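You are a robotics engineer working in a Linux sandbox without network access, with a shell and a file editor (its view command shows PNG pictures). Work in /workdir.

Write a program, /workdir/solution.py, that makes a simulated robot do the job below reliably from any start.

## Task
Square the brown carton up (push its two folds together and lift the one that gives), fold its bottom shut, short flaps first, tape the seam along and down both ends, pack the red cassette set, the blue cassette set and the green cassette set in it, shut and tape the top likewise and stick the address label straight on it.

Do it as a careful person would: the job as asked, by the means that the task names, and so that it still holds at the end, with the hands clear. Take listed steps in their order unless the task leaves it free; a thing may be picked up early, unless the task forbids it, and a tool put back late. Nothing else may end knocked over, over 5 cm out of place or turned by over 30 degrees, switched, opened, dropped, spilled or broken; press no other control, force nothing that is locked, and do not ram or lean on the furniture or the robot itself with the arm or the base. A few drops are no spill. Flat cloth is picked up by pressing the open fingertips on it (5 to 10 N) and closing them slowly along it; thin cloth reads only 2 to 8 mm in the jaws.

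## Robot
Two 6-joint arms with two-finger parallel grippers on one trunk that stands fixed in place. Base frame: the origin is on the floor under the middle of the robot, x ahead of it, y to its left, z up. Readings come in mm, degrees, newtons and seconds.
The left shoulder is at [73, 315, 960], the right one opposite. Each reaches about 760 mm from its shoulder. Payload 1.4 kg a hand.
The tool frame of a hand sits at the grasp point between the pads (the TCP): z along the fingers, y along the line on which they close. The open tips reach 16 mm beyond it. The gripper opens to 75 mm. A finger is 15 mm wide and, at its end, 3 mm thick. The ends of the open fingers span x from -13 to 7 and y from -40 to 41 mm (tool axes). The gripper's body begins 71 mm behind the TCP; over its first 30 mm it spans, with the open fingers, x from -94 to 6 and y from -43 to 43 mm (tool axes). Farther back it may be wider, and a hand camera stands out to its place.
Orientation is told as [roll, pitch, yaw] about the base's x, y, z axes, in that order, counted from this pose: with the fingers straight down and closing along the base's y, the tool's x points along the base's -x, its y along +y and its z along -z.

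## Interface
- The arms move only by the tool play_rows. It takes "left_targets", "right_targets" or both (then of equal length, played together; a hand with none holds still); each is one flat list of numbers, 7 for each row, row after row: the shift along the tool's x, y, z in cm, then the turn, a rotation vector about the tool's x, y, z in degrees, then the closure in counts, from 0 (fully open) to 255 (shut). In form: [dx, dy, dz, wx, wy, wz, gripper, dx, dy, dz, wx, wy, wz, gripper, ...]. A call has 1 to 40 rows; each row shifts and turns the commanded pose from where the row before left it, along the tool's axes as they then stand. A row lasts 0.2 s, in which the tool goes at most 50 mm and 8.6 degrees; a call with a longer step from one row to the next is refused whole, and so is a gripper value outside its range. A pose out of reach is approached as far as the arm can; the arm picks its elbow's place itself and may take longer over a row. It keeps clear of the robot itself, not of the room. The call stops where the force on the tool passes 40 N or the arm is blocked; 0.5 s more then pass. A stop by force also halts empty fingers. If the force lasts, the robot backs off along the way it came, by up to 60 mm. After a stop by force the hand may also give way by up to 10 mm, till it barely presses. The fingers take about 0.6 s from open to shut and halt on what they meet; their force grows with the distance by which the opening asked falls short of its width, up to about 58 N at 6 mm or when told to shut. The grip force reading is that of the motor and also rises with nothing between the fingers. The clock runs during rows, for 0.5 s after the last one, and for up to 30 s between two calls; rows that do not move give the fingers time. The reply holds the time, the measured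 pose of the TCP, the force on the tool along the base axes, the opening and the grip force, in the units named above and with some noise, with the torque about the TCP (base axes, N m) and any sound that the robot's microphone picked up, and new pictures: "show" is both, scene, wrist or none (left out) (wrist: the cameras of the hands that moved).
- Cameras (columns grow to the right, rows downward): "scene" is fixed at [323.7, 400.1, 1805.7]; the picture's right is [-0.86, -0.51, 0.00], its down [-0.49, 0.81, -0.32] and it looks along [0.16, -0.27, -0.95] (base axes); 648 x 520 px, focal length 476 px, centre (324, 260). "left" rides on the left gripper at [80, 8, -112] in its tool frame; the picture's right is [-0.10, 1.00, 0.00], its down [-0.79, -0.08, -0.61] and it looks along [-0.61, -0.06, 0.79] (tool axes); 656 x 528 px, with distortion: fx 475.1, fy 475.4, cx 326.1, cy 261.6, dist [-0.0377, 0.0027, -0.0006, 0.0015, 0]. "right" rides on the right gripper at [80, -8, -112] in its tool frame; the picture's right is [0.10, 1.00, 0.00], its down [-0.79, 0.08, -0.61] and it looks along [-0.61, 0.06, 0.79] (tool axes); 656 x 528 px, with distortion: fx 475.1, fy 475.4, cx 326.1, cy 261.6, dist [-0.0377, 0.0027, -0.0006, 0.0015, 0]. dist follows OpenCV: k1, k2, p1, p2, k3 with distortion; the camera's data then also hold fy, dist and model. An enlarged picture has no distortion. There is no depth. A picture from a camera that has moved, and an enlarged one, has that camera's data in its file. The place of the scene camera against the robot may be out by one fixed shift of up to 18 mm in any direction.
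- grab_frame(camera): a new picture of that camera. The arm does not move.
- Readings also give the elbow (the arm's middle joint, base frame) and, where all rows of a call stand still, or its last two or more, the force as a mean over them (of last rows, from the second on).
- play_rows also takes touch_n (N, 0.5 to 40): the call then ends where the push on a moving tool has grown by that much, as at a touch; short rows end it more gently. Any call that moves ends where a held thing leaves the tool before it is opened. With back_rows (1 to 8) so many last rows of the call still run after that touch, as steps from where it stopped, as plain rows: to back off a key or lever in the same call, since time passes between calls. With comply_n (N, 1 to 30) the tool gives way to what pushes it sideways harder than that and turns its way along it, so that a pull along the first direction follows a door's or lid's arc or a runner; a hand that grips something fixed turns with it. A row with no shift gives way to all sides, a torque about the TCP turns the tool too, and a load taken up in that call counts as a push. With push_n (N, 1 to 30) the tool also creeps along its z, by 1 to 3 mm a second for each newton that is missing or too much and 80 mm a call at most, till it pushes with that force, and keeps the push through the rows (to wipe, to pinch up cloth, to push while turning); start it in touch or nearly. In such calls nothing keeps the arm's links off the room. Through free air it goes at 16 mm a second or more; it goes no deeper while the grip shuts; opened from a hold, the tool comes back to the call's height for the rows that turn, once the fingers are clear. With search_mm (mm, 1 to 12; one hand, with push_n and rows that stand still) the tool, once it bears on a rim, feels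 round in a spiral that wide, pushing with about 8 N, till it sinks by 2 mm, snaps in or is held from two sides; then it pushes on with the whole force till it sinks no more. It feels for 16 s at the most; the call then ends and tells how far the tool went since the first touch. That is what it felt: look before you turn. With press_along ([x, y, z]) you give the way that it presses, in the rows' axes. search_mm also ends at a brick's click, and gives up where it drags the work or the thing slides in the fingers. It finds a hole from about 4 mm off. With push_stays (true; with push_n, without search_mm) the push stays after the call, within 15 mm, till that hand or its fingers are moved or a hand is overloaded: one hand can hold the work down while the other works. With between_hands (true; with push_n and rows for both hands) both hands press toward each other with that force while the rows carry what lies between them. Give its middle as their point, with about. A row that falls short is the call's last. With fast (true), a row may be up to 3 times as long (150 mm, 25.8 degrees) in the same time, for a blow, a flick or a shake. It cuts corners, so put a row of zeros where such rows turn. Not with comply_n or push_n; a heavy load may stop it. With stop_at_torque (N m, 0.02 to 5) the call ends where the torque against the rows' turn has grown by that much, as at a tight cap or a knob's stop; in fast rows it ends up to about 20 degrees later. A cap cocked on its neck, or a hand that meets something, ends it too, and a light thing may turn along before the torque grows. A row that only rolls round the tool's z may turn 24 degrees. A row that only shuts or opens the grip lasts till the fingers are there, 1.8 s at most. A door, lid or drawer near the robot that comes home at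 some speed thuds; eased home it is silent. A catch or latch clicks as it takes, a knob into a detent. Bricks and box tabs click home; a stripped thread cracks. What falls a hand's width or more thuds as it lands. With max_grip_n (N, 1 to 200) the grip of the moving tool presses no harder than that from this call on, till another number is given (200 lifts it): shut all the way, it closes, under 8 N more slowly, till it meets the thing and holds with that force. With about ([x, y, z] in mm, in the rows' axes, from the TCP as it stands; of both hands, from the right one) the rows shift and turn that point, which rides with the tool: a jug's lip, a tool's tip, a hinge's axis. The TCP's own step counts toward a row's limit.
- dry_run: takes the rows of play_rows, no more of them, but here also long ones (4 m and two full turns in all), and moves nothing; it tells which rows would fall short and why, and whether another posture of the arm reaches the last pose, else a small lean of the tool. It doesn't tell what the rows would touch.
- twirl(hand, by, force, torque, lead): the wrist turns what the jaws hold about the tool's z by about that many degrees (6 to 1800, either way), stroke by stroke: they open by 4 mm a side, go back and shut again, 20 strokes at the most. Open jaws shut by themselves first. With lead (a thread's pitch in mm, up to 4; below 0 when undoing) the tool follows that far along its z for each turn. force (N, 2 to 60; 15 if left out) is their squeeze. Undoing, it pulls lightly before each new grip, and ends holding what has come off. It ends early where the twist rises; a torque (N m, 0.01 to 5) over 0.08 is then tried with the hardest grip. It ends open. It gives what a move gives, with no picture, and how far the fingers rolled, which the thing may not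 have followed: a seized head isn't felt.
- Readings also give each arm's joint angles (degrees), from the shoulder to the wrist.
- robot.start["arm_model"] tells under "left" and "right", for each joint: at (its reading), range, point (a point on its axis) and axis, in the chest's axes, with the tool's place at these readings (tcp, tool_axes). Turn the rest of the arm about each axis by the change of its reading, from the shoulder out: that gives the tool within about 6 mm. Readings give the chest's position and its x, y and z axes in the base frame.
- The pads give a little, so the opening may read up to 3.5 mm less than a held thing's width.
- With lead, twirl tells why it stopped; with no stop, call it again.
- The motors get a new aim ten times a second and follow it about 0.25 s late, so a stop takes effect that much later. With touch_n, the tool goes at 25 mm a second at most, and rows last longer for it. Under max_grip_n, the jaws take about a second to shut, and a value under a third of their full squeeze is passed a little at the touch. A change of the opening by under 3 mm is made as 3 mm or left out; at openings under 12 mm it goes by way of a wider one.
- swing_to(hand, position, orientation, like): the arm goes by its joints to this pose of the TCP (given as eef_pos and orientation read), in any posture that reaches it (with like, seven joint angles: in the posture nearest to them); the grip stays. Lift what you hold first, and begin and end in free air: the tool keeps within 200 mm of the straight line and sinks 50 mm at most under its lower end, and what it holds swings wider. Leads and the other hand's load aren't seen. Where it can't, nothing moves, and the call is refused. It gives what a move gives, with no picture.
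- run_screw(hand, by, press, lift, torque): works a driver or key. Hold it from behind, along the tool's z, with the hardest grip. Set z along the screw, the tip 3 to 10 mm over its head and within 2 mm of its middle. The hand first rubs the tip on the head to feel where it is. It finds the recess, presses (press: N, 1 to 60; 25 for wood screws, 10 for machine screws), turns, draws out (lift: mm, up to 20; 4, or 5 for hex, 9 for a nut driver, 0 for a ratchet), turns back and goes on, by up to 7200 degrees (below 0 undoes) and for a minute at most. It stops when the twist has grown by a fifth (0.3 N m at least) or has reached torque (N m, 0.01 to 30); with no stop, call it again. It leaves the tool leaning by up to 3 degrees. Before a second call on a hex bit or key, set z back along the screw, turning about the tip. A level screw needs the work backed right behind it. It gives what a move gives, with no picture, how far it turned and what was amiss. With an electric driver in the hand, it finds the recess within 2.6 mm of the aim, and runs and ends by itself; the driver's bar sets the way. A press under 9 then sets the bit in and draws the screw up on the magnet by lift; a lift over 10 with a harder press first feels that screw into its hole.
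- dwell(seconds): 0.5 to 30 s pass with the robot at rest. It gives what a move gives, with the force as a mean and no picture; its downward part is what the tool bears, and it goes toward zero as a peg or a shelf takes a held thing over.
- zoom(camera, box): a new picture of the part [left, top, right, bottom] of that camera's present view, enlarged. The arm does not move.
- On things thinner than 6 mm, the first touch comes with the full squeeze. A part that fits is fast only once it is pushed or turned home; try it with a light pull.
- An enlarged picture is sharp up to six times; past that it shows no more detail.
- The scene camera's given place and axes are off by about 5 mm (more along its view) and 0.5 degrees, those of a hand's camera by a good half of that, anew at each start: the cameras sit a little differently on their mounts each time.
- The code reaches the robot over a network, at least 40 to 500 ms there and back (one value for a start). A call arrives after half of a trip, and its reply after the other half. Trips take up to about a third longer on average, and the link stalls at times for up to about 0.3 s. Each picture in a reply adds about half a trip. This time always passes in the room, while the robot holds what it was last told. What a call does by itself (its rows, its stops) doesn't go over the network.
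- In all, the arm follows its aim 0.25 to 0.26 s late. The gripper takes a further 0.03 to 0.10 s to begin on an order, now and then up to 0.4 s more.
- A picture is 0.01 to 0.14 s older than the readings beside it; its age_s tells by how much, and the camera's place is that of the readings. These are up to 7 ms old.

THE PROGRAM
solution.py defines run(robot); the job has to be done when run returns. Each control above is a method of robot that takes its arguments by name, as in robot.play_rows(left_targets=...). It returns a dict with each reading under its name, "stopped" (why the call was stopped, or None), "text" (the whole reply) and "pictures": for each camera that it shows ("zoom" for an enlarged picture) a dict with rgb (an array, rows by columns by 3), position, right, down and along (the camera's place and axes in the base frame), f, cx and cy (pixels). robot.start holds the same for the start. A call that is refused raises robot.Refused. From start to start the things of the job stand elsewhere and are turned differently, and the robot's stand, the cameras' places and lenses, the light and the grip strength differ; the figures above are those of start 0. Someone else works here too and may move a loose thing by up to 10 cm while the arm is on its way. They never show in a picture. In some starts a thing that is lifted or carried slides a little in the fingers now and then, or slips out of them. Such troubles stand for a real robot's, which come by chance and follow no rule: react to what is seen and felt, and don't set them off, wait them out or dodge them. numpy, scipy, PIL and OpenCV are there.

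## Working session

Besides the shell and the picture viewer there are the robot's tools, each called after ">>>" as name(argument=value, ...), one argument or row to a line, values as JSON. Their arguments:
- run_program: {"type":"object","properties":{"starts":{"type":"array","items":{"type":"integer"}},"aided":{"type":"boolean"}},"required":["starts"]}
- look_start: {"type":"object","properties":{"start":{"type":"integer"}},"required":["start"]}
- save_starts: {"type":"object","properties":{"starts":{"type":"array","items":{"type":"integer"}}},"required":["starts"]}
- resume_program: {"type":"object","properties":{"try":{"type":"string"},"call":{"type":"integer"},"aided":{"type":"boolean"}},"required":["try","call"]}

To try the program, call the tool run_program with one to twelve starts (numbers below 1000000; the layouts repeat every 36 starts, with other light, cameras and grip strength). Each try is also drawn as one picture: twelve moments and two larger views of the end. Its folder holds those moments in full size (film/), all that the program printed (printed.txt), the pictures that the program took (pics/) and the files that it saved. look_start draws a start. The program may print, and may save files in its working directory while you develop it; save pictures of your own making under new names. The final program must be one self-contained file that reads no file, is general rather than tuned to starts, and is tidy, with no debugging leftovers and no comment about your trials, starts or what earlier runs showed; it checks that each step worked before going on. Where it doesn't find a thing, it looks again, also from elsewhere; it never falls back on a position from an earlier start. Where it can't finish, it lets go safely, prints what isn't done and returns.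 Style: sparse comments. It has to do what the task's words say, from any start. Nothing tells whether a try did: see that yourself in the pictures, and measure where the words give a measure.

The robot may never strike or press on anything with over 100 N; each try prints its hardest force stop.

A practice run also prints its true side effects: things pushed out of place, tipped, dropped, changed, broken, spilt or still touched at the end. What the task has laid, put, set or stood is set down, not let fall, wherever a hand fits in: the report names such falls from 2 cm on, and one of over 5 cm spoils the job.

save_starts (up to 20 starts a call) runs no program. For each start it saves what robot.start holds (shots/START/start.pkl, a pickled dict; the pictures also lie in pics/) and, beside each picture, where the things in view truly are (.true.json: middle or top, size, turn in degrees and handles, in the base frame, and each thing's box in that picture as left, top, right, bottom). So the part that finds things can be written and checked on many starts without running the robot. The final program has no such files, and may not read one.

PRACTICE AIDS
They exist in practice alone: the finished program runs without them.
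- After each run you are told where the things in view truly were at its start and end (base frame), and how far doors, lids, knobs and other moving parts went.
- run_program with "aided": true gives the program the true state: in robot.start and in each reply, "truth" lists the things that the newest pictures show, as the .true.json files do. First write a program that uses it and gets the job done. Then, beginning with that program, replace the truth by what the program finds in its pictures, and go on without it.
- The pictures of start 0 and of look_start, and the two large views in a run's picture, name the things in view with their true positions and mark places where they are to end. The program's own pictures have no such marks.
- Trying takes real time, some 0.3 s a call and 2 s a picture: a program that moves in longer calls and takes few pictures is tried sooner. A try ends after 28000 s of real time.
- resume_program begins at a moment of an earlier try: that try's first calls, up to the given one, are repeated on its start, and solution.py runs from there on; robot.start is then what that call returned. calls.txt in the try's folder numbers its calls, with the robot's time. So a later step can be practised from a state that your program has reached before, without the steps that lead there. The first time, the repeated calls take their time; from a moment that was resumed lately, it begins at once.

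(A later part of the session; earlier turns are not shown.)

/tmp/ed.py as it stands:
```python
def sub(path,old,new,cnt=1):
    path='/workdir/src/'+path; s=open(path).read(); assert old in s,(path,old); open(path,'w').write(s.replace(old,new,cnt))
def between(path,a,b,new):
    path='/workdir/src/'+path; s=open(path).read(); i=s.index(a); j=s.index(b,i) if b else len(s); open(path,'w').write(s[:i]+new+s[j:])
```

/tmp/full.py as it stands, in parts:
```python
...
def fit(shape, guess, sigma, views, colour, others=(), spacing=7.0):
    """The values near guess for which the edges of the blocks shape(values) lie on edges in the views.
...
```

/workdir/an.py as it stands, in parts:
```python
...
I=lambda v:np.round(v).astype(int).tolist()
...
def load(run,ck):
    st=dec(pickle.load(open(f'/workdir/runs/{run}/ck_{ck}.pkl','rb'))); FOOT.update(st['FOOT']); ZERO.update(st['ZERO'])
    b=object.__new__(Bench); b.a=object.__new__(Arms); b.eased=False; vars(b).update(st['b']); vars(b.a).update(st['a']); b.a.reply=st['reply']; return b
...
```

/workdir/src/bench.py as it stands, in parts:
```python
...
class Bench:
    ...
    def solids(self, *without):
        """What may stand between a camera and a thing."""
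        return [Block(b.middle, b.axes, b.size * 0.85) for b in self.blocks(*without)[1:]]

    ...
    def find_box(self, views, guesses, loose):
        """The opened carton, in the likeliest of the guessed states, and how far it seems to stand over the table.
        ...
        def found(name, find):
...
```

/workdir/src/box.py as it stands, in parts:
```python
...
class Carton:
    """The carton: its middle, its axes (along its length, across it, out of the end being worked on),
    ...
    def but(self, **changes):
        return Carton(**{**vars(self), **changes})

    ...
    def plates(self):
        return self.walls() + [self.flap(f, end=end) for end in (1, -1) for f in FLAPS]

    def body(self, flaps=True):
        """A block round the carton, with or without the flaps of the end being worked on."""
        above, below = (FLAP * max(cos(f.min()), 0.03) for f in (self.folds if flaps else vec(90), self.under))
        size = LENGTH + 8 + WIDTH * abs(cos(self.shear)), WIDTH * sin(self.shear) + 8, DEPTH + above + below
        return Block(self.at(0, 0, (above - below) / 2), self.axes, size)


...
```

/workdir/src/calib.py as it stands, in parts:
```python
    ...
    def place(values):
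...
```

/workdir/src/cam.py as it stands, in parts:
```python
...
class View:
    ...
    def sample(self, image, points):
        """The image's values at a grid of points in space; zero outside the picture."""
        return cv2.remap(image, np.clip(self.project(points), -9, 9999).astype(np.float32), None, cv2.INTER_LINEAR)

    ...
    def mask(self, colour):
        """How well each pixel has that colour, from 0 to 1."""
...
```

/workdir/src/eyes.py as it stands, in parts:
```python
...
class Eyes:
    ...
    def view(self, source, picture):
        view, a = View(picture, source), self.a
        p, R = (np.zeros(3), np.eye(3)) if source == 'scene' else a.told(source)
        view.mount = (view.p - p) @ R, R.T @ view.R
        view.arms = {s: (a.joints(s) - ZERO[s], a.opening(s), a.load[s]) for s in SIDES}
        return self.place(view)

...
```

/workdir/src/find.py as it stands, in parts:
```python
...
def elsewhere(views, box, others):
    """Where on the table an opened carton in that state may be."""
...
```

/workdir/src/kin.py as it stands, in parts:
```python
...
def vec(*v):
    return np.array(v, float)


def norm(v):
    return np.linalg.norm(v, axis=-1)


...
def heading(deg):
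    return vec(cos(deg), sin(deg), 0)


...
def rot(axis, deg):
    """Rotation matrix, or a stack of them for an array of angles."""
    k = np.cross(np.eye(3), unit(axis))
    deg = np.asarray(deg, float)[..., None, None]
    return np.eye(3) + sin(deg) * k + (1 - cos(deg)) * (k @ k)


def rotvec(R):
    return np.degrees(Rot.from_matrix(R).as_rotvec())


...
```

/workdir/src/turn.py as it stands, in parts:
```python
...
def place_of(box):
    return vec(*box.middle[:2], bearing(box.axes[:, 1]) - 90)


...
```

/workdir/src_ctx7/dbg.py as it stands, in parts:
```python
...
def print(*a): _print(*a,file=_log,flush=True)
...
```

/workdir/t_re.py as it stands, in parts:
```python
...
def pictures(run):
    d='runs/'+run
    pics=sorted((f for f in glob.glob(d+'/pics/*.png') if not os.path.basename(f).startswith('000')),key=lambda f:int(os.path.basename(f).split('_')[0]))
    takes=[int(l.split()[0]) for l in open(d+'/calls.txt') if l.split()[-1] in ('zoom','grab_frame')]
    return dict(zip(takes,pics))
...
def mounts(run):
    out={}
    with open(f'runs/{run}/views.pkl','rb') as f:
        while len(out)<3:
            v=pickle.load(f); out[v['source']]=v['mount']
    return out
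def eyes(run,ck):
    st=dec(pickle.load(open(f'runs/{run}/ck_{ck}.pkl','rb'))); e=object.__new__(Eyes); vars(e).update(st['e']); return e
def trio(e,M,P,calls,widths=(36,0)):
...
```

```bash
cd /workdir && cat > t_re2.py <<'E'
from t_re import *
b=load('098_start173',5); e=eyes('098_start173',5); M=mounts('098_start173'); P=pictures('097_start173')
print(I(place_of(b.box)), I(place_of(b.spot)))
vs=trio(e,M,P,(287,289,290),(36,36)); r=b.find_box(vs,[b.box],(10,5,4,12)); print(r and (I(place_of(r[0])),I(r[0].folds),r[0].shear))
for calls in ((320,322,323),(327,329,330),(353,355,356)):
    vs=trio(e,M,P,calls)
    for f in ((31,0,0,0),(15,15,0,0)):
        r=b.find_box(vs,[Carton((450,-91,859),-50).but(folds=f)],(10,5,4,12)); print(calls,f,r and (I(place_of(r[0])),I(r[0].folds),r[0].shear))
    for f in ((85,85,39,44),(15,15,0,0)):
        g=b.box.but(folds=f); print('else',I(g.body().size),[I(place_of(x)) for x in elsewhere(vs,g,b.solids('carton'))])
E
OMP_NUM_THREADS=1 python3 t_re2.py 2>&1 | cut -c1-220; sed -n 1,40p src/find.py; cat src/box.py | sed -n 1,60p
```

```text
[439, -71, -49] [440, -70, -50]
  lift 0.8 (93.3)
([442, -69, -49], [0, 1, 1, -2], np.float64(87.29614001868784))
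  lift 1.0 (48.1 32.5 44.4)
(320, 322, 323) (31, 0, 0, 0) None
  lift -0.8 (34.5 36.0 43.4)
(320, 322, 323) (15, 15, 0, 0) None
else [213, 148, 224] [[480, -35, 40], [510, -35, 0]]
else [213, 148, 240] [[480, -35, 40], [510, -35, 0]]
  lift 2.8 (52.4 20.2 19.3)
(327, 329, 330) (31, 0, 0, 0) None
  lift 2.9 (53.8 20.7 16.4)
(327, 329, 330) (15, 15, 0, 0) None
else [213, 148, 224] [[500, -25, 0], [480, -25, 20]]
else [213, 148, 240] [[500, -25, 0], [480, -30, 20]]
  lift 0.8 (95.8)
(353, 355, 356) (31, 0, 0, 0) ([493, -80, -67], [27, 3, -1, 0], np.float64(89.95570641137084))
  lift 3.4 (92.8)
(353, 355, 356) (15, 15, 0, 0) ([492, -80, -67], [26, 3, 0, -2], np.float64(89.53762738422283))
else [213, 148, 224] [[495, -30, -20], [485, -35, 25]]
else [213, 148, 240] [[495, -30, -20], [480, -35, 25]]
LABEL = vec(76, 114)


def gun_parts(x, y, yaw):
    """The handle and the roll of the gun as it lies on its side."""
    at = lambda *local: vec(x, y, TABLE) + rot(Z, yaw) @ vec(*local)
    return [Block(at(-89.5, -20, 29), yaw, (130, 24, 32)), Block(at(35, 8, 29), yaw, (80, 80, 50))]


def label_sheet(x, y, yaw, height=75.0):
    return Block((x, y, TABLE + height), rot(Z, yaw) @ np.column_stack([Z, X, Y]), (0.2, *LABEL))


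def find_table(views):
    """The table's near edge and its left and right ends."""
    grey = np.nan_to_num(plan_of(views, 'paper', 0)) > 0.5
    xs, ys = GROUND[:, 0, 0], GROUND[0, :, 1]
    near = np.argmax(grey[:, np.abs(ys) < 450].mean(1) > 0.25)
    ends = ys[ndimage.binary_opening(grey[near + 10:near + 70].mean(0) > 0.5, np.ones(15))]
    return xs[near] - CELL / 2, ends.max(), ends.min()


def inside(table, points, margin=(0, 0)):
    """How far the points lie within the table's edges, less a margin at its near edge and at its ends."""
    near, left, right = table
    return np.minimum(points[..., 0] - near - margin[0], np.minimum(left - points[..., 1], points[..., 1] - right) - margin[1])


def find_leaflet(marks):
    marks = marks[(marks[:, 2] > TABLE + 85) & (marks[:, 0] > 540) & (np.abs(marks[:, 1]) < 600)]
    if len(marks) < 30:
        raise Trouble('the leaflet is not to be seen')
    feet = marks[:, :2] - np.outer(marks[:, 2] - TABLE, (0.577, 0))
    line = least_squares(lambda k: k[0] + k[1] * feet[:, 1] - feet[:, 0], (np.median(feet[:, 0]), 0), loss='cauchy', f_scale=4).x
    y = np.percentile(marks[np.abs(line[0] + line[1] * feet[:, 1] - feet[:, 0]) < 8, 1], (1, 99)).mean() - 18
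    return easel((line[0] + line[1] * y, y), bearing((line[1], 1)), 470)


def find_flat(views, others=()):
    """The flat carton's (x, y, yaw) and how far it seems to lie over the table."""
LENGTH, WIDTH, DEPTH, FLAP = 200.0, 140.0, 96.0, 72.0
SHORT, LONG = [(0, 1), (0, -1)], [(1, 1), (1, -1)]
FLAPS = SHORT + LONG
CASSETTE = vec(112, 37, 72)


class Carton:
    """The carton: its middle, its axes (along its length, across it, out of the end being worked on),
    the angle between its walls and the angles by which the flaps of that end and of the other are folded in."""

    def __init__(self, middle, axes, shear=90.0, folds=(0, 0, 0, 0), under=(0, 0, 0, 0)):
        self.middle, self.shear = np.array(middle, float), shear
        self.axes = rot(Z, axes) if np.isscalar(axes) else axes
        self.folds, self.under = np.array(folds, float), np.array(under, float)

    def but(self, **changes):
        return Carton(**{**vars(self), **changes})

    def at(self, *local):
        return self.middle + self.axes @ vec(*local)

    def wall(self, flap):
        """The middle of a wall (axis, sign) and its outward normal."""
        (axis, sign), c, s = flap, cos(self.shear), sin(self.shear)
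        out = self.axes @ (Y if axis else vec(s, -c, 0)) * sign
        return self.at(*(vec(c, s, 0) * WIDTH if axis else X * LENGTH) * sign / 2) + 2 * out, out

    def flap_axes(self, flap, angle, end=1):
        """Outward, along the crease and toward the free edge, for a flap folded in by angle."""
        out, up = self.wall(flap)[1], self.axes[:, 2] * end
        crease = np.cross(up, out)
        return rot(crease, -np.asarray(angle, float)) @ np.column_stack([out, crease, up])

    def on_flap(self, flap, angle, radius, along=0.0, off=0.0, end=1):
        hinge = self.wall(flap)[0] + self.axes[:, 2] * (44, 48)[flap[0]] * end
        local = np.stack(np.broadcast_arrays(off, along, radius), -1)[..., None]
        return hinge + (self.flap_axes(flap, angle, end) @ local)[..., 0]

    def flap(self, flap, angle=None, end=1):
        angle = (self.folds if end > 0 else self.under)[FLAPS.index(flap)] if angle is None else angle
        middle = self.on_flap(flap, angle, FLAP / 2, end=end)
        return Block(middle[..., None, :] if np.ndim(angle) else middle, self.flap_axes(flap, angle, end), (3, (134, 196)[flap[0]], FLAP))

    def walls(self):
        return [Block(self.wall(f)[0], self.flap_axes(f, 0), ((3, WIDTH, 88), (3, LENGTH, DEPTH))[f[0]]) for f in FLAPS]

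    def plates(self):
        return self.walls() + [self.flap(f, end=end) for end in (1, -1) for f in FLAPS]

    def body(self, flaps=True):
        """A block round the carton, with or without the flaps of the end being worked on."""
        above, below = (FLAP * max(cos(f.min()), 0.03) for f in (self.folds if flaps else vec(90), self.under))
        size = LENGTH + 8 + WIDTH * abs(cos(self.shear)), WIDTH * sin(self.shear) + 8, DEPTH + above + below
        return Block(self.at(0, 0, (above - below) / 2), self.axes, size)


def lying(x, y, yaw, shear=2.0, lift=0.0):
    """The carton on its front wall, whose middle is at (x, y), with its bottom as the end being worked on."""
    u = heading(yaw)
    middle = vec(x, y, TABLE + lift + 3.7 + WIDTH / 2 * sin(shear)) + u * WIDTH / 2 * cos(shear)
```

```bash
cd /workdir && sed -n 24,57p src/cam.py; cat src/see.py | sed -n 1,134p; grep -n "elsewhere(" src/{find,bench,flat,erect,turn,shut,tape,label,pack,carry}.py
```

```text
        self.free = np.pad(np.ones(np.subtract(self.rgb.shape[:2], 8), np.float32), 4)
        self.white, self.masks = white, {}

    def project(self, points):
        d = (np.asarray(points, float) - self.p) @ self.R
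        return d[..., :2] / np.maximum(d[..., 2:], 1e-3) * self.K.diagonal()[:2] + self.K[:2, 2]

    def rays(self, pixels):
        xy = (np.asarray(pixels, float) - self.K[:2, 2]) / self.K.diagonal()[:2]
        return np.concatenate([xy, np.ones_like(xy[..., :1])], -1) @ self.R.T

    def sample(self, image, points):
        """The image's values at a grid of points in space; zero outside the picture."""
        return cv2.remap(image, np.clip(self.project(points), -9, 9999).astype(np.float32), None, cv2.INTER_LINEAR)

    def hide(self, balls):
        """Marks the part of the picture that a solid round these balls covers."""
        balls = balls[(balls[:, :3] - self.p) @ self.R[:, 2] > balls[:, 3] / 2 + 8]
        if len(balls):
            ring = rot(Z, np.arange(0, 360, 30)) @ X @ self.R.T
            pixels = self.project(balls[:, None, :3] + ring * (balls[:, 3:, None] * 1.1 + 2)).reshape(-1, 2)
            cv2.fillConvexPoly(self.free, cv2.convexHull(np.clip(pixels, -2e4, 2e4).astype(np.int32)), 0)

    def tones(self):
        return np.log((cv2.GaussianBlur(self.rgb.astype(np.float32), (0, 0), 0.8) + 8) / (self.white + 8).astype(np.float32))

    def mask(self, colour):
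        """How well each pixel has that colour, from 0 to 1."""
        if colour not in self.masks:
            r, g, b = np.moveaxis(self.tones(), -1, 0)
            hue, width, pale, rich, dim, bright = COLOURS[colour]
            self.masks[colour] = (within(wrap(np.degrees(np.arctan2(b - g, r - g)) - hue), -width, width, 8)
                                  * within(np.hypot(r - g, b - g), pale, rich, 0.12) * within(g, dim, bright, 0.3))
        return self.masks[colour]
def first_hit(eye, points, blocks, shrink=0.0):
    """How far along the way from the eye to each point the first block lies, as a fraction."""
    first = np.full(points.shape[:-1], np.inf)
    for block in blocks:
        half = np.maximum(block.size / 2 - shrink, 0.01)
        start, way = (eye - block.middle) @ block.axes, (points - eye) @ block.axes + 1e-9
        a, b = (-half - start) / way, (half - start) / way
        enter = np.minimum(a, b).max(-1)
        first = np.minimum(first, np.where((enter < np.maximum(a, b).min(-1)) & (enter > 0), enter, np.inf))
    return first


def edge_samples(blocks, spacing):
    """Points along the blocks' edges: the block, the edge's axis and the place in units of the block's size."""
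    rows = []
    for (b, block), axis in itertools.product(enumerate(blocks), range(3)):
        count = int(block.size[axis] / spacing)
        corners = itertools.product((-0.5, 0.5) if block.size[0] > 5 else (0,), (-0.5, 0.5))
        for t, corner in itertools.product(range(count), corners):
            rows.append((b, axis, *np.insert(corner, axis, (t + 0.5) / count - 0.5)))
    rows = np.array(rows)
    return rows[:, 0].astype(int), rows[:, 1].astype(int), rows[:, 2:]


def edge_points(blocks, samples):
    which, axis, place = samples
    middles, axes, sizes = (np.array([getattr(b, k) for b in blocks])[which] for k in ('middle', 'axes', 'size'))
    return middles + (axes @ (place * sizes)[..., None])[..., 0], axes[np.arange(len(which)), :, axis]


def facing(block, eye):
    """Of a thin plate, whose rims look dark, only the face that is turned to the eye."""
    if block.size[0] > 5:
        return block
    normal = block.axes[:, 0] * np.sign((eye - block.middle) @ block.axes[:, 0])
    return Block(block.middle + normal * block.size[0] / 2, block.axes, block.size * vec(0, 1, 1))


def edge_evidence(view, blocks, samples, colour, others, offsets):
    """For the edge points in sight: their indices, normals, whether they are on the outline, and how much
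    the picture looks like their edge at each offset along the normal."""
    blocks = [facing(b, view.p) for b in blocks]
    points, ways = edge_points(blocks, samples)
    sight = points - view.p
    seen = (first_hit(view.p, points, blocks + others, 0.6) > 1) & (np.abs((unit(sight) * ways).sum(-1)) < 0.95)
    seen = np.flatnonzero(seen & (view.sample(view.free, points[None])[0] > 0.9))
    if not len(seen):
        return seen, np.zeros((0, 3)), np.zeros(0, bool), np.zeros((0, len(offsets)))
    points, normals = points[seen], unit(np.cross(sight, ways)[seen])
    pixel = norm(sight[seen])[:, None, None] / view.K[0, 0] * normals[:, None]
    line = points[:, None] + offsets[:, None] * normals[:, None]
    tones = view.tones()
    step = sum(view.sample(tones, line + pixel + ways[seen, None] * t) - view.sample(tones, line - pixel + ways[seen, None] * t)
               for t in (-1.5, 0, 1.5)) / 3
    strength = norm(step) + 2 * norm(step - step.mean(-1, keepdims=True))
    body = [np.isfinite(first_hit(view.p, points + s * vec(1.5, 7)[:, None, None] * normals, blocks)).any(0)[:, None] for s in (-1, 1)]
    shown = [view.sample(view.mask(colour), line + s * 2.5 * pixel) for s in (-1, 1)]
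    gate = np.prod([np.where(b, m, 1 - 0.6 * m) for b, m in zip(body, shown)], 0) * np.where(body[0] & body[1], 0.6, 1)
    return seen, normals, (body[0] ^ body[1])[:, 0], strength / (strength + 0.3) * gate * view.sample(view.free, line)


def fit(shape, guess, sigma, views, colour, others=(), spacing=7.0):
    """The values near guess for which the edges of the blocks shape(values) lie on edges in the views.

    Also returns the share of the outline that the pictures bear out and the length of it in sight."""
    guess, sigma, random = np.array(guess, float), np.array(sigma, float), np.random.default_rng(0)
    samples, values = edge_samples(shape(guess), spacing), guess
    for spread in (1, 0.5, 0.2, 0.06):
        blocks = shape(values)
        points = edge_points(blocks, samples)[0]
        moves = np.array([edge_points(shape(values + 0.01 * s), samples)[0] - points for s in np.diag(sigma)]) * 100
        reach = 2 + 2 * spread * np.percentile(norm(norm(moves).T), 90)
        offsets = np.linspace(-reach, reach, 101)
        parts = [edge_evidence(v, blocks, samples, colour, list(others), offsets) for v in views]
        seen, normals, outline, evidence = map(np.concatenate, zip(*parts))
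        if outline.sum() < 5:
            return guess, 0.0, 0.0
        slopes, rows = (moves[:, seen] * normals).sum(-1) * 50 / reach, np.arange(len(seen))
        best, scatter = np.zeros(len(guess)), np.full(len(guess), float(spread))
        for width in (9, 7, 5, 3, 2, 1):
            smooth = ndimage.uniform_filter1d(ndimage.maximum_filter1d(evidence, width), width + 1 - width % 2)
            trials = best + scatter * random.normal(size=(300, len(guess)))
            score = smooth[rows, np.clip(np.rint(trials @ slopes).astype(int) + 50, 0, 100)].sum(1)
            elite = trials[np.argsort(norm(trials + (values - guess) / sigma) ** 2 * 0.5 - score)[:20]]
            best, scatter = elite.mean(0), elite.std(0) * 1.2 + 0.03 * spread
        values = values + best * sigma
    found = ndimage.maximum_filter1d(evidence, int(150 / reach) | 1)[rows, np.clip(np.rint(best @ slopes).astype(int) + 50, 0, 100)]
    return values, (found[outline] > 0.3).mean(), outline.sum() * spacing


CELL = 5.0
GROUND = np.stack(np.meshgrid(np.arange(150, 880, CELL), np.arange(-850, 800, CELL), [TABLE], indexing='ij'), -1)[:, :, 0]


def plan_of(views, colour, height, others=()):
    """For each cell of the table, how well the views agree on that colour at that height; nan where none sees it."""
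    points, total, count = GROUND + Z * height, 0, 0
    for view in views:
        free = (view.sample(view.free, points) > 0.9) & (first_hit(view.p, points, others) > 1)
        total, count = total + free * view.sample(view.mask(colour), points), count + free
    return total / np.where(count, count, np.nan)


def patch(yaw, size, offset=(0, 0), rim=15.0):
    """A template for plans: a rectangle against its surround."""
    half = np.ceil((norm(vec(*size)) / 2 + norm(vec(*offset)) + rim) / CELL)
    cells = np.stack(np.meshgrid(*[np.arange(-half, half + 1) * CELL] * 2, indexing='ij'), -1) @ rot(Z, yaw)[:2, :2]
    beyond = (np.abs(cells - offset) - np.divide(size, 2)).max(-1)
    inner, outer = beyond < 0, (beyond > 0) & (beyond < rim)
    return inner / inner.sum() - 0.7 * outer / outer.sum()


def locate(layers, period=180, count=3, least=0.2):
    """The few (x, y, yaw) at which the layers, each a plan with a patch's size and offset, match best."""
    yaws, found = np.arange(0, period, 5), []
    scores = np.array([sum(cv2.filter2D(np.nan_to_num(plan, nan=0.15), -1, patch(yaw, *form)) for plan, *form in layers) for yaw in yaws])
    while len(found) < count and scores.max() > least * len(layers):
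        k, i, j = np.unravel_index(np.argmax(scores), scores.shape)
        found.append(vec(*GROUND[i, j, :2], wrap(yaws[k])))
        scores[np.abs(wrap(yaws - yaws[k], period)) < 30, max(i - 3, 0):i + 4, max(j - 3, 0):j + 4] = 0
    return found


def best_fit(shape, guesses, *details, least=0.55):
    """Of the fits from several guesses, the values that the pictures bear out best; None if they bear out none."""
    values, best = None, least
    for guess in guesses:
        found, support, _ = fit(shape, guess, *details)
        if support > best:
            values, best = found, support
        if best > 0.85:
            break
    SUPPORT[0] = best * 100
    return values
src/find.py:58:def elsewhere(views, box, others):
src/bench.py:56:            for box in elsewhere(views, guess, others) if anywhere else [guess]:
```

```bash
cd /workdir && python3 - <<'E'
from ed import *
sub('find.py', '''def elsewhere(views, box, others):
    """Where on the table an opened carton in that state may be."""
''', '''def nearby(views, box):
    """The carton so shifted and turned that most of its card falls on card in the views."""
    marks = np.array(list(itertools.product((0,), (-0.45, 0, 0.45), (-0.4, 0.4))))
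    points, best = np.concatenate([p.middle + (marks * p.size) @ p.axes.T for p in box.plates()]) - box.middle, np.zeros(3)
    shown = [np.where(view.free > 0, view.mask('card') - 0.7, 0).astype(np.float32) for view in views]
    for step, count in ((15, 8), (5, 3)):
        moves = best + np.array(list(itertools.product(range(-count, count + 1), repeat=3))) * vec(1, 1, 0.35) * step
        moved = box.middle + (moves * (1, 1, 0))[:, None] + points @ rot(Z, -moves[:, 2])
        best = moves[np.argmax(sum(view.sample(image, moved).sum(1) for view, image in zip(views, shown)))]
    return box.but(middle=box.middle + best * (1, 1, 0), axes=rot(Z, best[2]) @ box.axes)


def elsewhere(views, box, others):
    """Where on the table an opened carton in that state may be."""
    yield nearby(views, box)
''')
E
SPY=0 ./mk3.sh 14 - ; OMP_NUM_THREADS=1 python3 t_re.py 2>&1 | tail -12 | cut -c1-220
cat > t_near.py <<'E'
from t_re import *
import sys
rng=np.random.default_rng(1); globals()['note']=lambda *a:None
def views(run):
    out=[]
    with open(f'runs/{run}/views.pkl','rb') as f:
        while True:
            try: out.append(pickle.load(f))
            except EOFError: return out
for run in sys.argv[1:]:
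    V=views(run); line=[]
    for ck in (3,4,5,6,9,10,11,12):
        if not os.path.exists(f'runs/{run}/ck_{ck}.pkl'): continue
        st=pickle.load(open(f'runs/{run}/ck_{ck}.pkl','rb')); b=load(run,ck); e=eyes(run,ck)
        c=[v for v in V if v['n']<=st['call']]
        k=max(i for i in range(len(c)-2) if [v['source'] for v in c[i:i+3]]==['left','right','scene'])
        vs=[]
        for d in c[k:k+3]:
            v=object.__new__(View); vars(v).update(d); v.rgb=cv2.imdecode(d['rgb'],1); vs.append(e.place(v))
        errs=[]
        for _ in range(2):
            g=b.box.but(middle=b.box.middle+heading(rng.uniform(0,360))*rng.uniform(40,100),axes=rot(Z,rng.uniform(-25,25))@b.box.axes)
            t=time.time(); c=list(elsewhere(vs,g,b.solids('carton')))
            err=lambda x:(int(norm(x.middle-b.box.middle)),int(norm(rotvec(x.axes@b.box.axes.T))))
            errs.append('%d/%d'%err(c[0]))
        line.append(f'{ck}: '+' '.join(errs)+' old '+'%d/%d'%min([err(x) for x in c[1:]] or [(999,0)],key=lambda x:x[0]+2*x[1]))
    print(run,' | '.join(line),'%.1fs'%(time.time()-t))
E
(OMP_NUM_THREADS=1 python3 t_near.py 098_start172 098_start173 095_start156 095_start159 & OMP_NUM_THREADS=1 python3 t_near.py 098_start174 098_start177 095_start160 095_start164; wait) 2>&1 | cut -c1-260
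```

```text
  lift 0.0 (30.2 30.2 28.7 26.6 29.0 88.4 30.2 35.8 88.4 30.2 35.8 90.9 32.7 39.8 92.2 29.7 40.2 22.3 36.3 43.4)
(320, 322, 323) 12.410396575927734 ([494, -81, -67], [53, 66, -1, 1], np.float64(90.10356132967453))
  lift 0.5 (21.9 21.9 28.4 32.4 32.4 76.2 18.0 20.5 76.2 18.0 20.5 78.9 17.3 19.7 85.0 13.5 17.0 86.4 20.7 16.4)
(327, 329, 330) 11.97456669807434 ([493, -81, -66], [24, 3, 0, -1], np.float64(89.13475314995496))
  lift 0.8 (21.2 21.2 26.2 25.1 25.4 71.4 23.3 36.4 71.4 23.3 36.4 93.0 37.0 23.5 93.1 33.7 18.5 95.8 42.8 21.2)
(353, 355, 356) 11.80895733833313 ([492, -80, -67], [27, 3, -1, 0], np.float64(89.98378640888231))
098_start172 3: 4/2 6/3 old 11/87 | 4: 2/0 1/0 old 22/5 | 5: 2/1 1/0 old 53/50 | 6: 1/0 2/0 old 41/78 | 9: 1/2 1/0 old 37/94 | 10: 6/4 5/1 old 46/89 | 11: 2/0 2/0 old 36/18 0.6s
098_start173 3: 4/1 4/0 old 6/2 | 4: 8/3 1/0 old 2/0 | 5: 2/0 0/0 old 50/65 | 6: 1/1 2/0 old 23/16 | 9: 2/2 2/0 old 16/1 | 10: 1/0 2/0 old 52/91 | 11: 3/1 4/0 old 11/1 0.7s
095_start156 3: 2/1 4/0 old 13/0 | 4: 7/1 6/1 old 427/24 | 5: 2/0 4/0 old 49/84 | 6: 3/0 0/0 old 49/60 | 9: 3/1 0/0 old 12/1 | 10: 0/0 1/0 old 48/83 | 11: 3/0 0/0 old 8/5 | 12: 1/0 6/0 old 7/0 0.7s
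095_start159 3: 5/1 4/0 old 6/2 | 4: 0/0 2/0 old 53/55 | 5: 4/0 1/0 old 60/69 | 6: 2/0 3/1 old 4/2 | 9: 3/0 1/0 old 50/64 | 10: 3/1 2/1 old 47/74 | 11: 0/0 4/1 old 0/1 | 12: 4/0 2/1 old 14/1 0.6s
098_start174 3: 3/0 1/0 old 16/0 | 4: 3/1 1/1 old 86/79 | 5: 2/0 1/0 old 48/69 | 6: 1/1 2/0 old 54/64 | 9: 1/0 1/0 old 42/77 | 10: 1/0 2/0 old 48/89 | 11: 2/0 2/1 old 3/3 | 12: 6/0 6/0 old 48/68 0.6s
098_start177 3: 2/0 26/0 old 12/1 | 4: 2/2 0/0 old 13/4 | 5: 8/3 31/3 old 6/4 | 6: 2/1 2/0 old 4/1 | 9: 5/0 2/0 old 74/26 | 10: 26/15 2/0 old 98/26 | 11: 3/0 2/0 old 6/2 | 12: 2/0 2/1 old 15/1 0.7s
095_start160 3: 3/0 2/0 old 15/84 | 4: 3/1 0/0 old 4/5 | 5: 1/1 0/7 old 24/64 | 6: 0/0 1/2 old 54/67 | 9: 3/0 0/1 old 40/85 | 10: 3/0 6/3 old 42/4 | 11: 0/0 0/0 old 3/1 | 12: 0/0 2/0 old 43/73 0.7s
095_start164 3: 3/1 5/1 old 5/1 | 4: 2/0 3/0 old 398/19 | 5: 1/2 3/2 old 59/65 | 6: 3/0 3/1 old 1/0 | 9: 0/0 0/1 old 14/16 | 10: 3/0 4/1 old 49/76 | 11: 1/0 3/0 old 3/1 | 12: 0/0 0/0 old 14/1 0.6s
```

```bash
cd /workdir && python3 - <<'E'
from ed import *
between('bench.py', "        others, found = self.solids('carton'), []\n", "        support, box, lift = max(found", '''        others, found = self.solids('carton'), []

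        def try_each(boxes, enough):
            for box in boxes:
                model = lambda k: box.but(middle=box.middle + k[:3], axes=rot(Z, k[3]) @ box.axes, shear=box.shear + k[4], folds=box.folds + k[5:])
                sigma = np.r_[loose[0], loose[0], 3, loose[1:3], np.where(box.folds == 90, 0.1, loose[3])]
                k, support, _ = fit(lambda k: model(k).plates(), np.zeros(9), sigma, views, 'card', others, 10)
                found.append((support, model(k * (np.arange(9) != 2)), k[2]))
                if support > enough:
                    break

        try_each(guesses, 0.9)
        for guess in guesses if max(f[0] for f in found) <= 0.72 else []:
            try_each(elsewhere(views, guess, others), 0.72)
''')
E
SPY=0 ./mk3.sh 14 - ; OMP_NUM_THREADS=1 python3 t_re.py 2>&1 | tail -12 | cut -c1-220; cp solution.py /tmp/full.py; (for n in 28 30; do SOL=/tmp/full.py OMP_NUM_THREADS=1 timeout 280 python3 fake.py $n 2>&1 | grep -E "^(spot|press |[0-9]+ (ok|FAIL))|Error" | cut -c1-60; done & for n in 29 3; do SOL=/tmp/full.py OMP_NUM_THREADS=1 timeout 280 python3 fake.py $n 2>&1 | grep -E "^(spot|press |[0-9]+ (ok|FAIL))|Error" | cut -c1-60 | sed 's/^/      /'; done; wait)
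```

```text
  lift 0.0 (30.2 30.2 28.7 26.6 29.0 88.4 88.4 90.9 92.2 22.3 36.3 43.4)
(320, 322, 323) 5.919309377670288 ([494, -81, -67], [53, 66, -1, 1], np.float64(90.10356132967453))
  lift 0.5 (21.9 21.9 28.4 32.4 32.4 76.2 76.2 78.9 85.0 86.4)
(327, 329, 330) 4.291489839553833 ([493, -81, -66], [24, 3, 0, -1], np.float64(89.13475314995496))
  lift 0.8 (21.2 21.2 26.2 25.1 25.4 71.4 23.3 36.4 71.4 23.3 36.4 93.0 93.1 95.8)
(353, 355, 356) 7.562406539916992 ([492, -80, -67], [27, 3, -1, 0], np.float64(89.98378640888231))
      press 9.5 [-63.1  65.9  62.3] [[ 0.38 -0.66  0.64] [-0.87 -0
      spot 8 [485. -50. -40.]
      press 9.5 [-60.7  66.9  62.3] [[ 0.2  -0.74  0.64] [-0.97 -0
      29 ok 32s cpu 797s sim 0 !!
press 9.1 [-69.4  63.6  59.2] [[-0.7  -0.41 -0.58] [ 0.    0
spot 8 [485. -30. -40.]
press 8.3 [-67.3  66.3  59.2] [[-0.79 -0.21 -0.58] [ 0.21  0
28 ok 37s cpu 792s sim 0 !!
      press 9.5 [-63.1  65.9  62.3] [[ 0.38 -0.66  0.64] [-0.87 -0
      spot 8 [485. -50. -40.]
      press 9.5 [-63.1  65.9  62.3] [[ 0.38 -0.66  0.64] [-0.87 -0
      3 ok 37s cpu 796s sim 0 !!
press 9.1 [-64.6  68.4  59.2] [[ 0.29 -0.5   0.82] [-0.87 -0
spot 8 [485. -30. -40.]
press 9.3 [-63.1  65.9  62.3] [[ 0.38 -0.66  0.64] [-0.87 -0
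30 ok 42s cpu 795s sim 0 !!
```

```bash
cd /workdir && python3 strip.py && python3 -m py_compile solution.py && grep -cE "note\(|spy|truth|FAKE|SUPPORT|pickle|open\(" solution.py; cp solution.py /tmp/sol_099.py && rm -rf /tmp/src_099 && cp -r src /tmp/src_099
```

```text
unused: []
undefined: set()
3140 lines, longest 162
0
```

>>> run_program(
  starts=[180,181,182,183,184,185,186,187,188,208,209,210],
)

```text
start 180: the program ran to its end; ended at 1409 s after 764 calls; force stops 1, the hardest at 40 N; side effects: post label is still touched; post label does not stay where it was left; picture: runs/099_start180/film.png
truly, at the start (base frame, mm): brown carton middle [515.0, 100.0, 742.0], turned -90.0 degrees; cassette set middle [440.0, 303.0, 776.0], turned 75.0 degrees; brown carton inside top [473.0, 100.0, 813.0], turned -90.0 degrees; cassette set middle [551.0, 343.0, 776.0], turned -7.0 degrees; cassette set middle [500.0, 453.0, 776.0], turned -170.0 degrees; address label middle [455.0, -280.0, 815.0], turned -90.0 degrees; brown carton back bottom flap middle [431.0, -40.0, 751.0], turned to 0.0 degrees (shut 90.0, open 0.0); brown carton right bottom flap middle [435.0, -70.0, 744.0], turned to -0.0 degrees (shut 90.0, open 0.0); brown carton front bottom flap middle [431.0, 100.0, 742.0], turned to 0.0 degrees (shut 90.0, open 0.0); brown carton left bottom flap middle [435.0, 130.0, 748.0], turned to 0.0 degrees (shut 90.0, open 0.0); brown carton back wall middle [515.0, -40.0, 751.0], turned to 178.0 degrees (shut 90.0, open 0.0); brown carton left wall middle [515.0, 130.0, 748.0], turned to 2.0 degrees (shut 90.0, open 0.0); label feeder middle [481.0, -280.0, 777.0], turned -90.0 degrees; brown carton back top flap middle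 [599.0, -40.0, 751.0], turned to 0.0 degrees (shut 90.0, open 0.0); brown carton front top flap middle [599.0, 100.0, 742.0], turned to 0.0 degrees (shut 90.0, open 0.0); brown carton left top flap middle [595.0, 130.0, 748.0], turned to 0.0 degrees (shut 90.0, open 0.0)
truly, at the end (base frame, mm): brown carton middle [441.0, -100.0, 790.0], turned 138.0 degrees; address label middle [291.0, -451.0, 1024.0], turned 140.0 degrees; label feeder middle [481.0, -280.0, 777.0], turned -90.0 degrees
truly, parts that move: brown carton back bottom flap turns from 90 (shut) to 0 (open) degrees: 0 at the start, -13.9 to 90.3 on the way, 90 at the end; brown carton right bottom flap turns from 90 (shut) to 0 (open) degrees: -0 at the start, -0.1 to 96.2 on the way, 89.7 at the end; brown carton front bottom flap turns from 90 (shut) to 0 (open) degrees: 0 at the start, -0.5 to 90.3 on the way, 90 at the end; brown carton left bottom flap turns from 90 (shut) to 0 (open) degrees: 0 at the start, -1.5 to 102.6 on the way, 89.7 at the end; brown carton back wall turns from 90 (shut) to 0 (open) degrees: 178 at the start, 60.6 to 178 on the way, 90.4 at the end; brown carton left wall turns from 90 (shut) to 0 (open) degrees: 2 at the start, 2 to 119.4 on the way, 89.6 at the end; brown carton back top flap turns from 90 (shut) to 0 (open) degrees: 0 at the start, -0.5 to 90.3 on the way, 90.3 at the end; brown carton front top flap turns from 90 (shut) to 0 (open) degrees: 0 at the start, -0.6 to 90.4 on the way, 90.3 at the end
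0 s: survey the table
163 s: find the things
163 s: make room
337 s: open the carton
475 s: stand it up
517 s: square it
555 s: fold the bottom shut
626 s: tape the bottom
746 s: lay the gun back
746 s: turn it over
868 s: pack it
1019 s: fold the top shut
1120 s: tape the top
1244 s: stick the label on
Trying again because a thing keeps slipping out of the fingers.
Trying again because the label is not to be seen.
Stopped because the label is not to be seen. Not done: stick the label on; lay the gun back

start 181: the program ran to its end; ended at 1249 s after 668 calls; force stops 0; side effects: none; picture: runs/099_start181/film.png
truly, at the start (base frame, mm): brown carton middle [506.0, -178.0, 742.0], turned -76.0 degrees; cassette set middle [363.0, -212.0, 776.0], turned -79.0 degrees; brown carton inside top [465.0, -188.0, 813.0], turned -76.0 degrees; cassette set middle [665.0, 12.0, 776.0], turned 102.0 degrees; cassette set middle [513.0, 108.0, 776.0], turned -135.0 degrees; address label middle [439.0, -554.0, 815.0], turned -78.0 degrees; brown carton back bottom flap middle [458.0, -334.0, 751.0], turned to 0.0 degrees (shut 90.0, open 0.0); brown carton front bottom flap middle [424.0, -198.0, 742.0], turned to 0.0 degrees (shut 90.0, open 0.0); brown carton left bottom flap middle [421.0, -168.0, 748.0], turned to 0.0 degrees (shut 90.0, open 0.0); brown carton back wall middle [539.0, -314.0, 751.0], turned to 178.0 degrees (shut 90.0, open 0.0); label feeder middle [464.0, -549.0, 777.0], turned -78.0 degrees; brown carton left wall middle [499.0, -149.0, 748.0], turned to 2.0 degrees (shut 90.0, open 0.0); brown carton back top flap middle [621.0, -294.0, 751.0], turned to 0.0 degrees (shut 90.0, open 0.0); brown carton front top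 flap middle [587.0, -158.0, 742.0], turned to 0.0 degrees (shut 90.0, open 0.0); brown carton left top flap middle [576.0, -130.0, 748.0], turned to 0.0 degrees (shut 90.0, open 0.0)
truly, at the end (base frame, mm): brown carton middle [439.0, -103.0, 790.0], turned 140.0 degrees; cassette set middle [524.0, -82.0, 783.0], turned -132.0 degrees; cassette set middle [488.0, -49.0, 779.0], turned 50.0 degrees; address label middle [439.0, -554.0, 815.0], turned -78.0 degrees; label feeder middle [464.0, -549.0, 777.0], turned -78.0 degrees
truly, parts that move: brown carton back bottom flap turns from 90 (shut) to 0 (open) degrees: 0 at the start, -16.8 to 90.3 on the way, 90 at the end; brown carton front bottom flap turns from 90 (shut) to 0 (open) degrees: 0 at the start, 0 to 90.3 on the way, 90 at the end; brown carton left bottom flap turns from 90 (shut) to 0 (open) degrees: 0 at the start, 0 to 98.5 on the way, 89.7 at the end; brown carton back wall turns from 90 (shut) to 0 (open) degrees: 178 at the start, 60.1 to 178 on the way, 90.2 at the end; brown carton left wall turns from 90 (shut) to 0 (open) degrees: 2 at the start, 2 to 119.9 on the way, 89.8 at the end; brown carton back top flap turns from 90 (shut) to 0 (open) degrees: 0 at the start, -0.3 to 70.1 on the way, 37.4 at the end; brown carton front top flap turns from 90 (shut) to 0 (open) degrees: 0 at the start, -1.3 to 85.8 on the way, 43.9 at the end; brown carton left top flap turns from 90 (shut) to 0 (open) degrees: 0 at the start, -0.4 to 96.1 on the way, 86.2 at the end
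0 s: survey the table
152 s: find the things
152 s: make room
315 s: open the carton
448 s: stand it up
488 s: square it
526 s: fold the bottom shut
596 s: tape the bottom
734 s: lay the gun back
734 s: turn it over
891 s: pack it
1093 s: fold the top shut
1194 s: tape the top
Trying again because the right arm cannot get to its place.
Trying again because the right arm cannot get to its place.
Stopped because the right arm cannot get to its place. Not done: tape the top; stick the label on; lay the gun back

start 182: the program ran to its end; ended at 1714 s after 818 calls; force stops 0; side effects: none; picture: runs/099_start182/film.png
truly, at the start (base frame, mm): brown carton middle [332.0, 62.0, 742.0], turned -83.0 degrees; cassette set middle [292.0, 254.0, 776.0], turned -165.0 degrees; brown carton inside top [290.0, 57.0, 814.0], turned -83.0 degrees; cassette set middle [414.0, 362.0, 776.0], turned 10.0 degrees; cassette set middle [336.0, 498.0, 776.0], turned -124.0 degrees; address label middle [283.0, -289.0, 815.0], turned -77.0 degrees; brown carton front bottom flap middle [248.0, 52.0, 742.0], turned to 0.0 degrees (shut 90.0, open 0.0); brown carton left bottom flap middle [249.0, 83.0, 748.0], turned to 0.0 degrees (shut 90.0, open 0.0); brown carton left wall middle [328.0, 92.0, 748.0], turned to 2.0 degrees (shut 90.0, open 0.0); brown carton back bottom flap middle [264.0, -87.0, 750.0], turned to 0.0 degrees (shut 90.0, open 0.0); brown carton back wall middle [348.0, -77.0, 750.0], turned to 178.0 degrees (shut 90.0, open 0.0); brown carton left top flap middle [408.0, 101.0, 748.0], turned to 0.0 degrees (shut 90.0, open 0.0); brown carton front top flap middle [415.0, 72.0, 742.0], turned to 0.0 degrees (shut 90.0, open 0.0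); brown carton back top flap middle [431.0, -67.0, 750.0], turned to 0.0 degrees (shut 90.0, open 0.0); label feeder middle [308.0, -283.0, 777.0], turned -77.0 degrees
truly, at the end (base frame, mm): brown carton middle [520.0, 67.0, 790.0], turned -39.0 degrees; address label middle [307.0, -284.0, 815.0], turned -76.0 degrees; label feeder middle [308.0, -283.0, 777.0], turned -77.0 degrees; red tape gun middle [488.0, -305.0, 769.0], turned -91.0 degrees
truly, parts that move: brown carton front bottom flap turns from 90 (shut) to 0 (open) degrees: 0 at the start, -1.1 to 90 on the way, 90 at the end; brown carton left bottom flap turns from 90 (shut) to 0 (open) degrees: 0 at the start, 0 to 99.3 on the way, 89.7 at the end; brown carton left wall turns from 90 (shut) to 0 (open) degrees: 2 at the start, 2 to 118.3 on the way, 89.4 at the end; brown carton back bottom flap turns from 90 (shut) to 0 (open) degrees: 0 at the start, -14.3 to 90.4 on the way, 90 at the end; brown carton back wall turns from 90 (shut) to 0 (open) degrees: 178 at the start, 61.7 to 178 on the way, 90.6 at the end; brown carton left top flap turns from 90 (shut) to 0 (open) degrees: 0 at the start, -1.3 to 99.4 on the way, 89.8 at the end; brown carton front top flap turns from 90 (shut) to 0 (open) degrees: 0 at the start, -0.8 to 90.3 on the way, 90.2 at the end; brown carton back top flap turns from 90 (shut) to 0 (open) degrees: 0 at the start, -0.4 to 90.4 on the way, 90.2 at the end
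0 s: survey the table
169 s: find the things
169 s: make room
325 s: open the carton
481 s: stand it up
530 s: square it
570 s: fold the bottom shut
646 s: tape the bottom
828 s: lay the gun back
828 s: turn it over
957 s: pack it
1175 s: fold the top shut
1286 s: tape the top
1421 s: stick the label on
Trying again because the label does not lie straight on the carton.
Trying again because the label does not lie straight on the carton.
Stopped because the label does not lie straight on the carton. Not done: stick the label on; lay the gun back

start 183: the program ran to its end; ended at 1516 s after 744 calls; force stops 0; side effects: none; picture: runs/099_start183/film.png
truly, at the start (base frame, mm): brown carton middle [409.0, 80.0, 742.0], turned -81.0 degrees; cassette set middle [423.0, 222.0, 776.0], turned -180.0 degrees; brown carton inside top [368.0, 73.0, 813.0], turned -81.0 degrees; cassette set middle [484.0, 311.0, 776.0], turned -7.0 degrees; cassette set middle [551.0, 417.0, 776.0], turned -30.0 degrees; address label middle [357.0, -320.0, 815.0], turned -75.0 degrees; brown carton back bottom flap middle [348.0, -71.0, 751.0], turned to 0.0 degrees (shut 90.0, open 0.0); brown carton right bottom flap middle [356.0, -100.0, 744.0], turned to -0.0 degrees (shut 90.0, open 0.0); brown carton front bottom flap middle [326.0, 67.0, 742.0], turned to 0.0 degrees (shut 90.0, open 0.0); brown carton left bottom flap middle [326.0, 97.0, 748.0], turned to 0.0 degrees (shut 90.0, open 0.0); brown carton back wall middle [431.0, -58.0, 751.0], turned to 178.0 degrees (shut 90.0, open 0.0); brown carton right wall middle [435.0, -88.0, 744.0], turned to 2.0 degrees (shut 90.0, open 0.0); brown carton left wall middle [405.0, 110.0, 748.0],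 turned to 2.0 degrees (shut 90.0, open 0.0); brown carton back top flap middle [513.0, -45.0, 751.0], turned to 0.0 degrees (shut 90.0, open 0.0); brown carton right top flap middle [514.0, -76.0, 744.0], turned to -0.0 degrees (shut 90.0, open 0.0); brown carton front top flap middle [492.0, 93.0, 742.0], turned to 0.0 degrees (shut 90.0, open 0.0)
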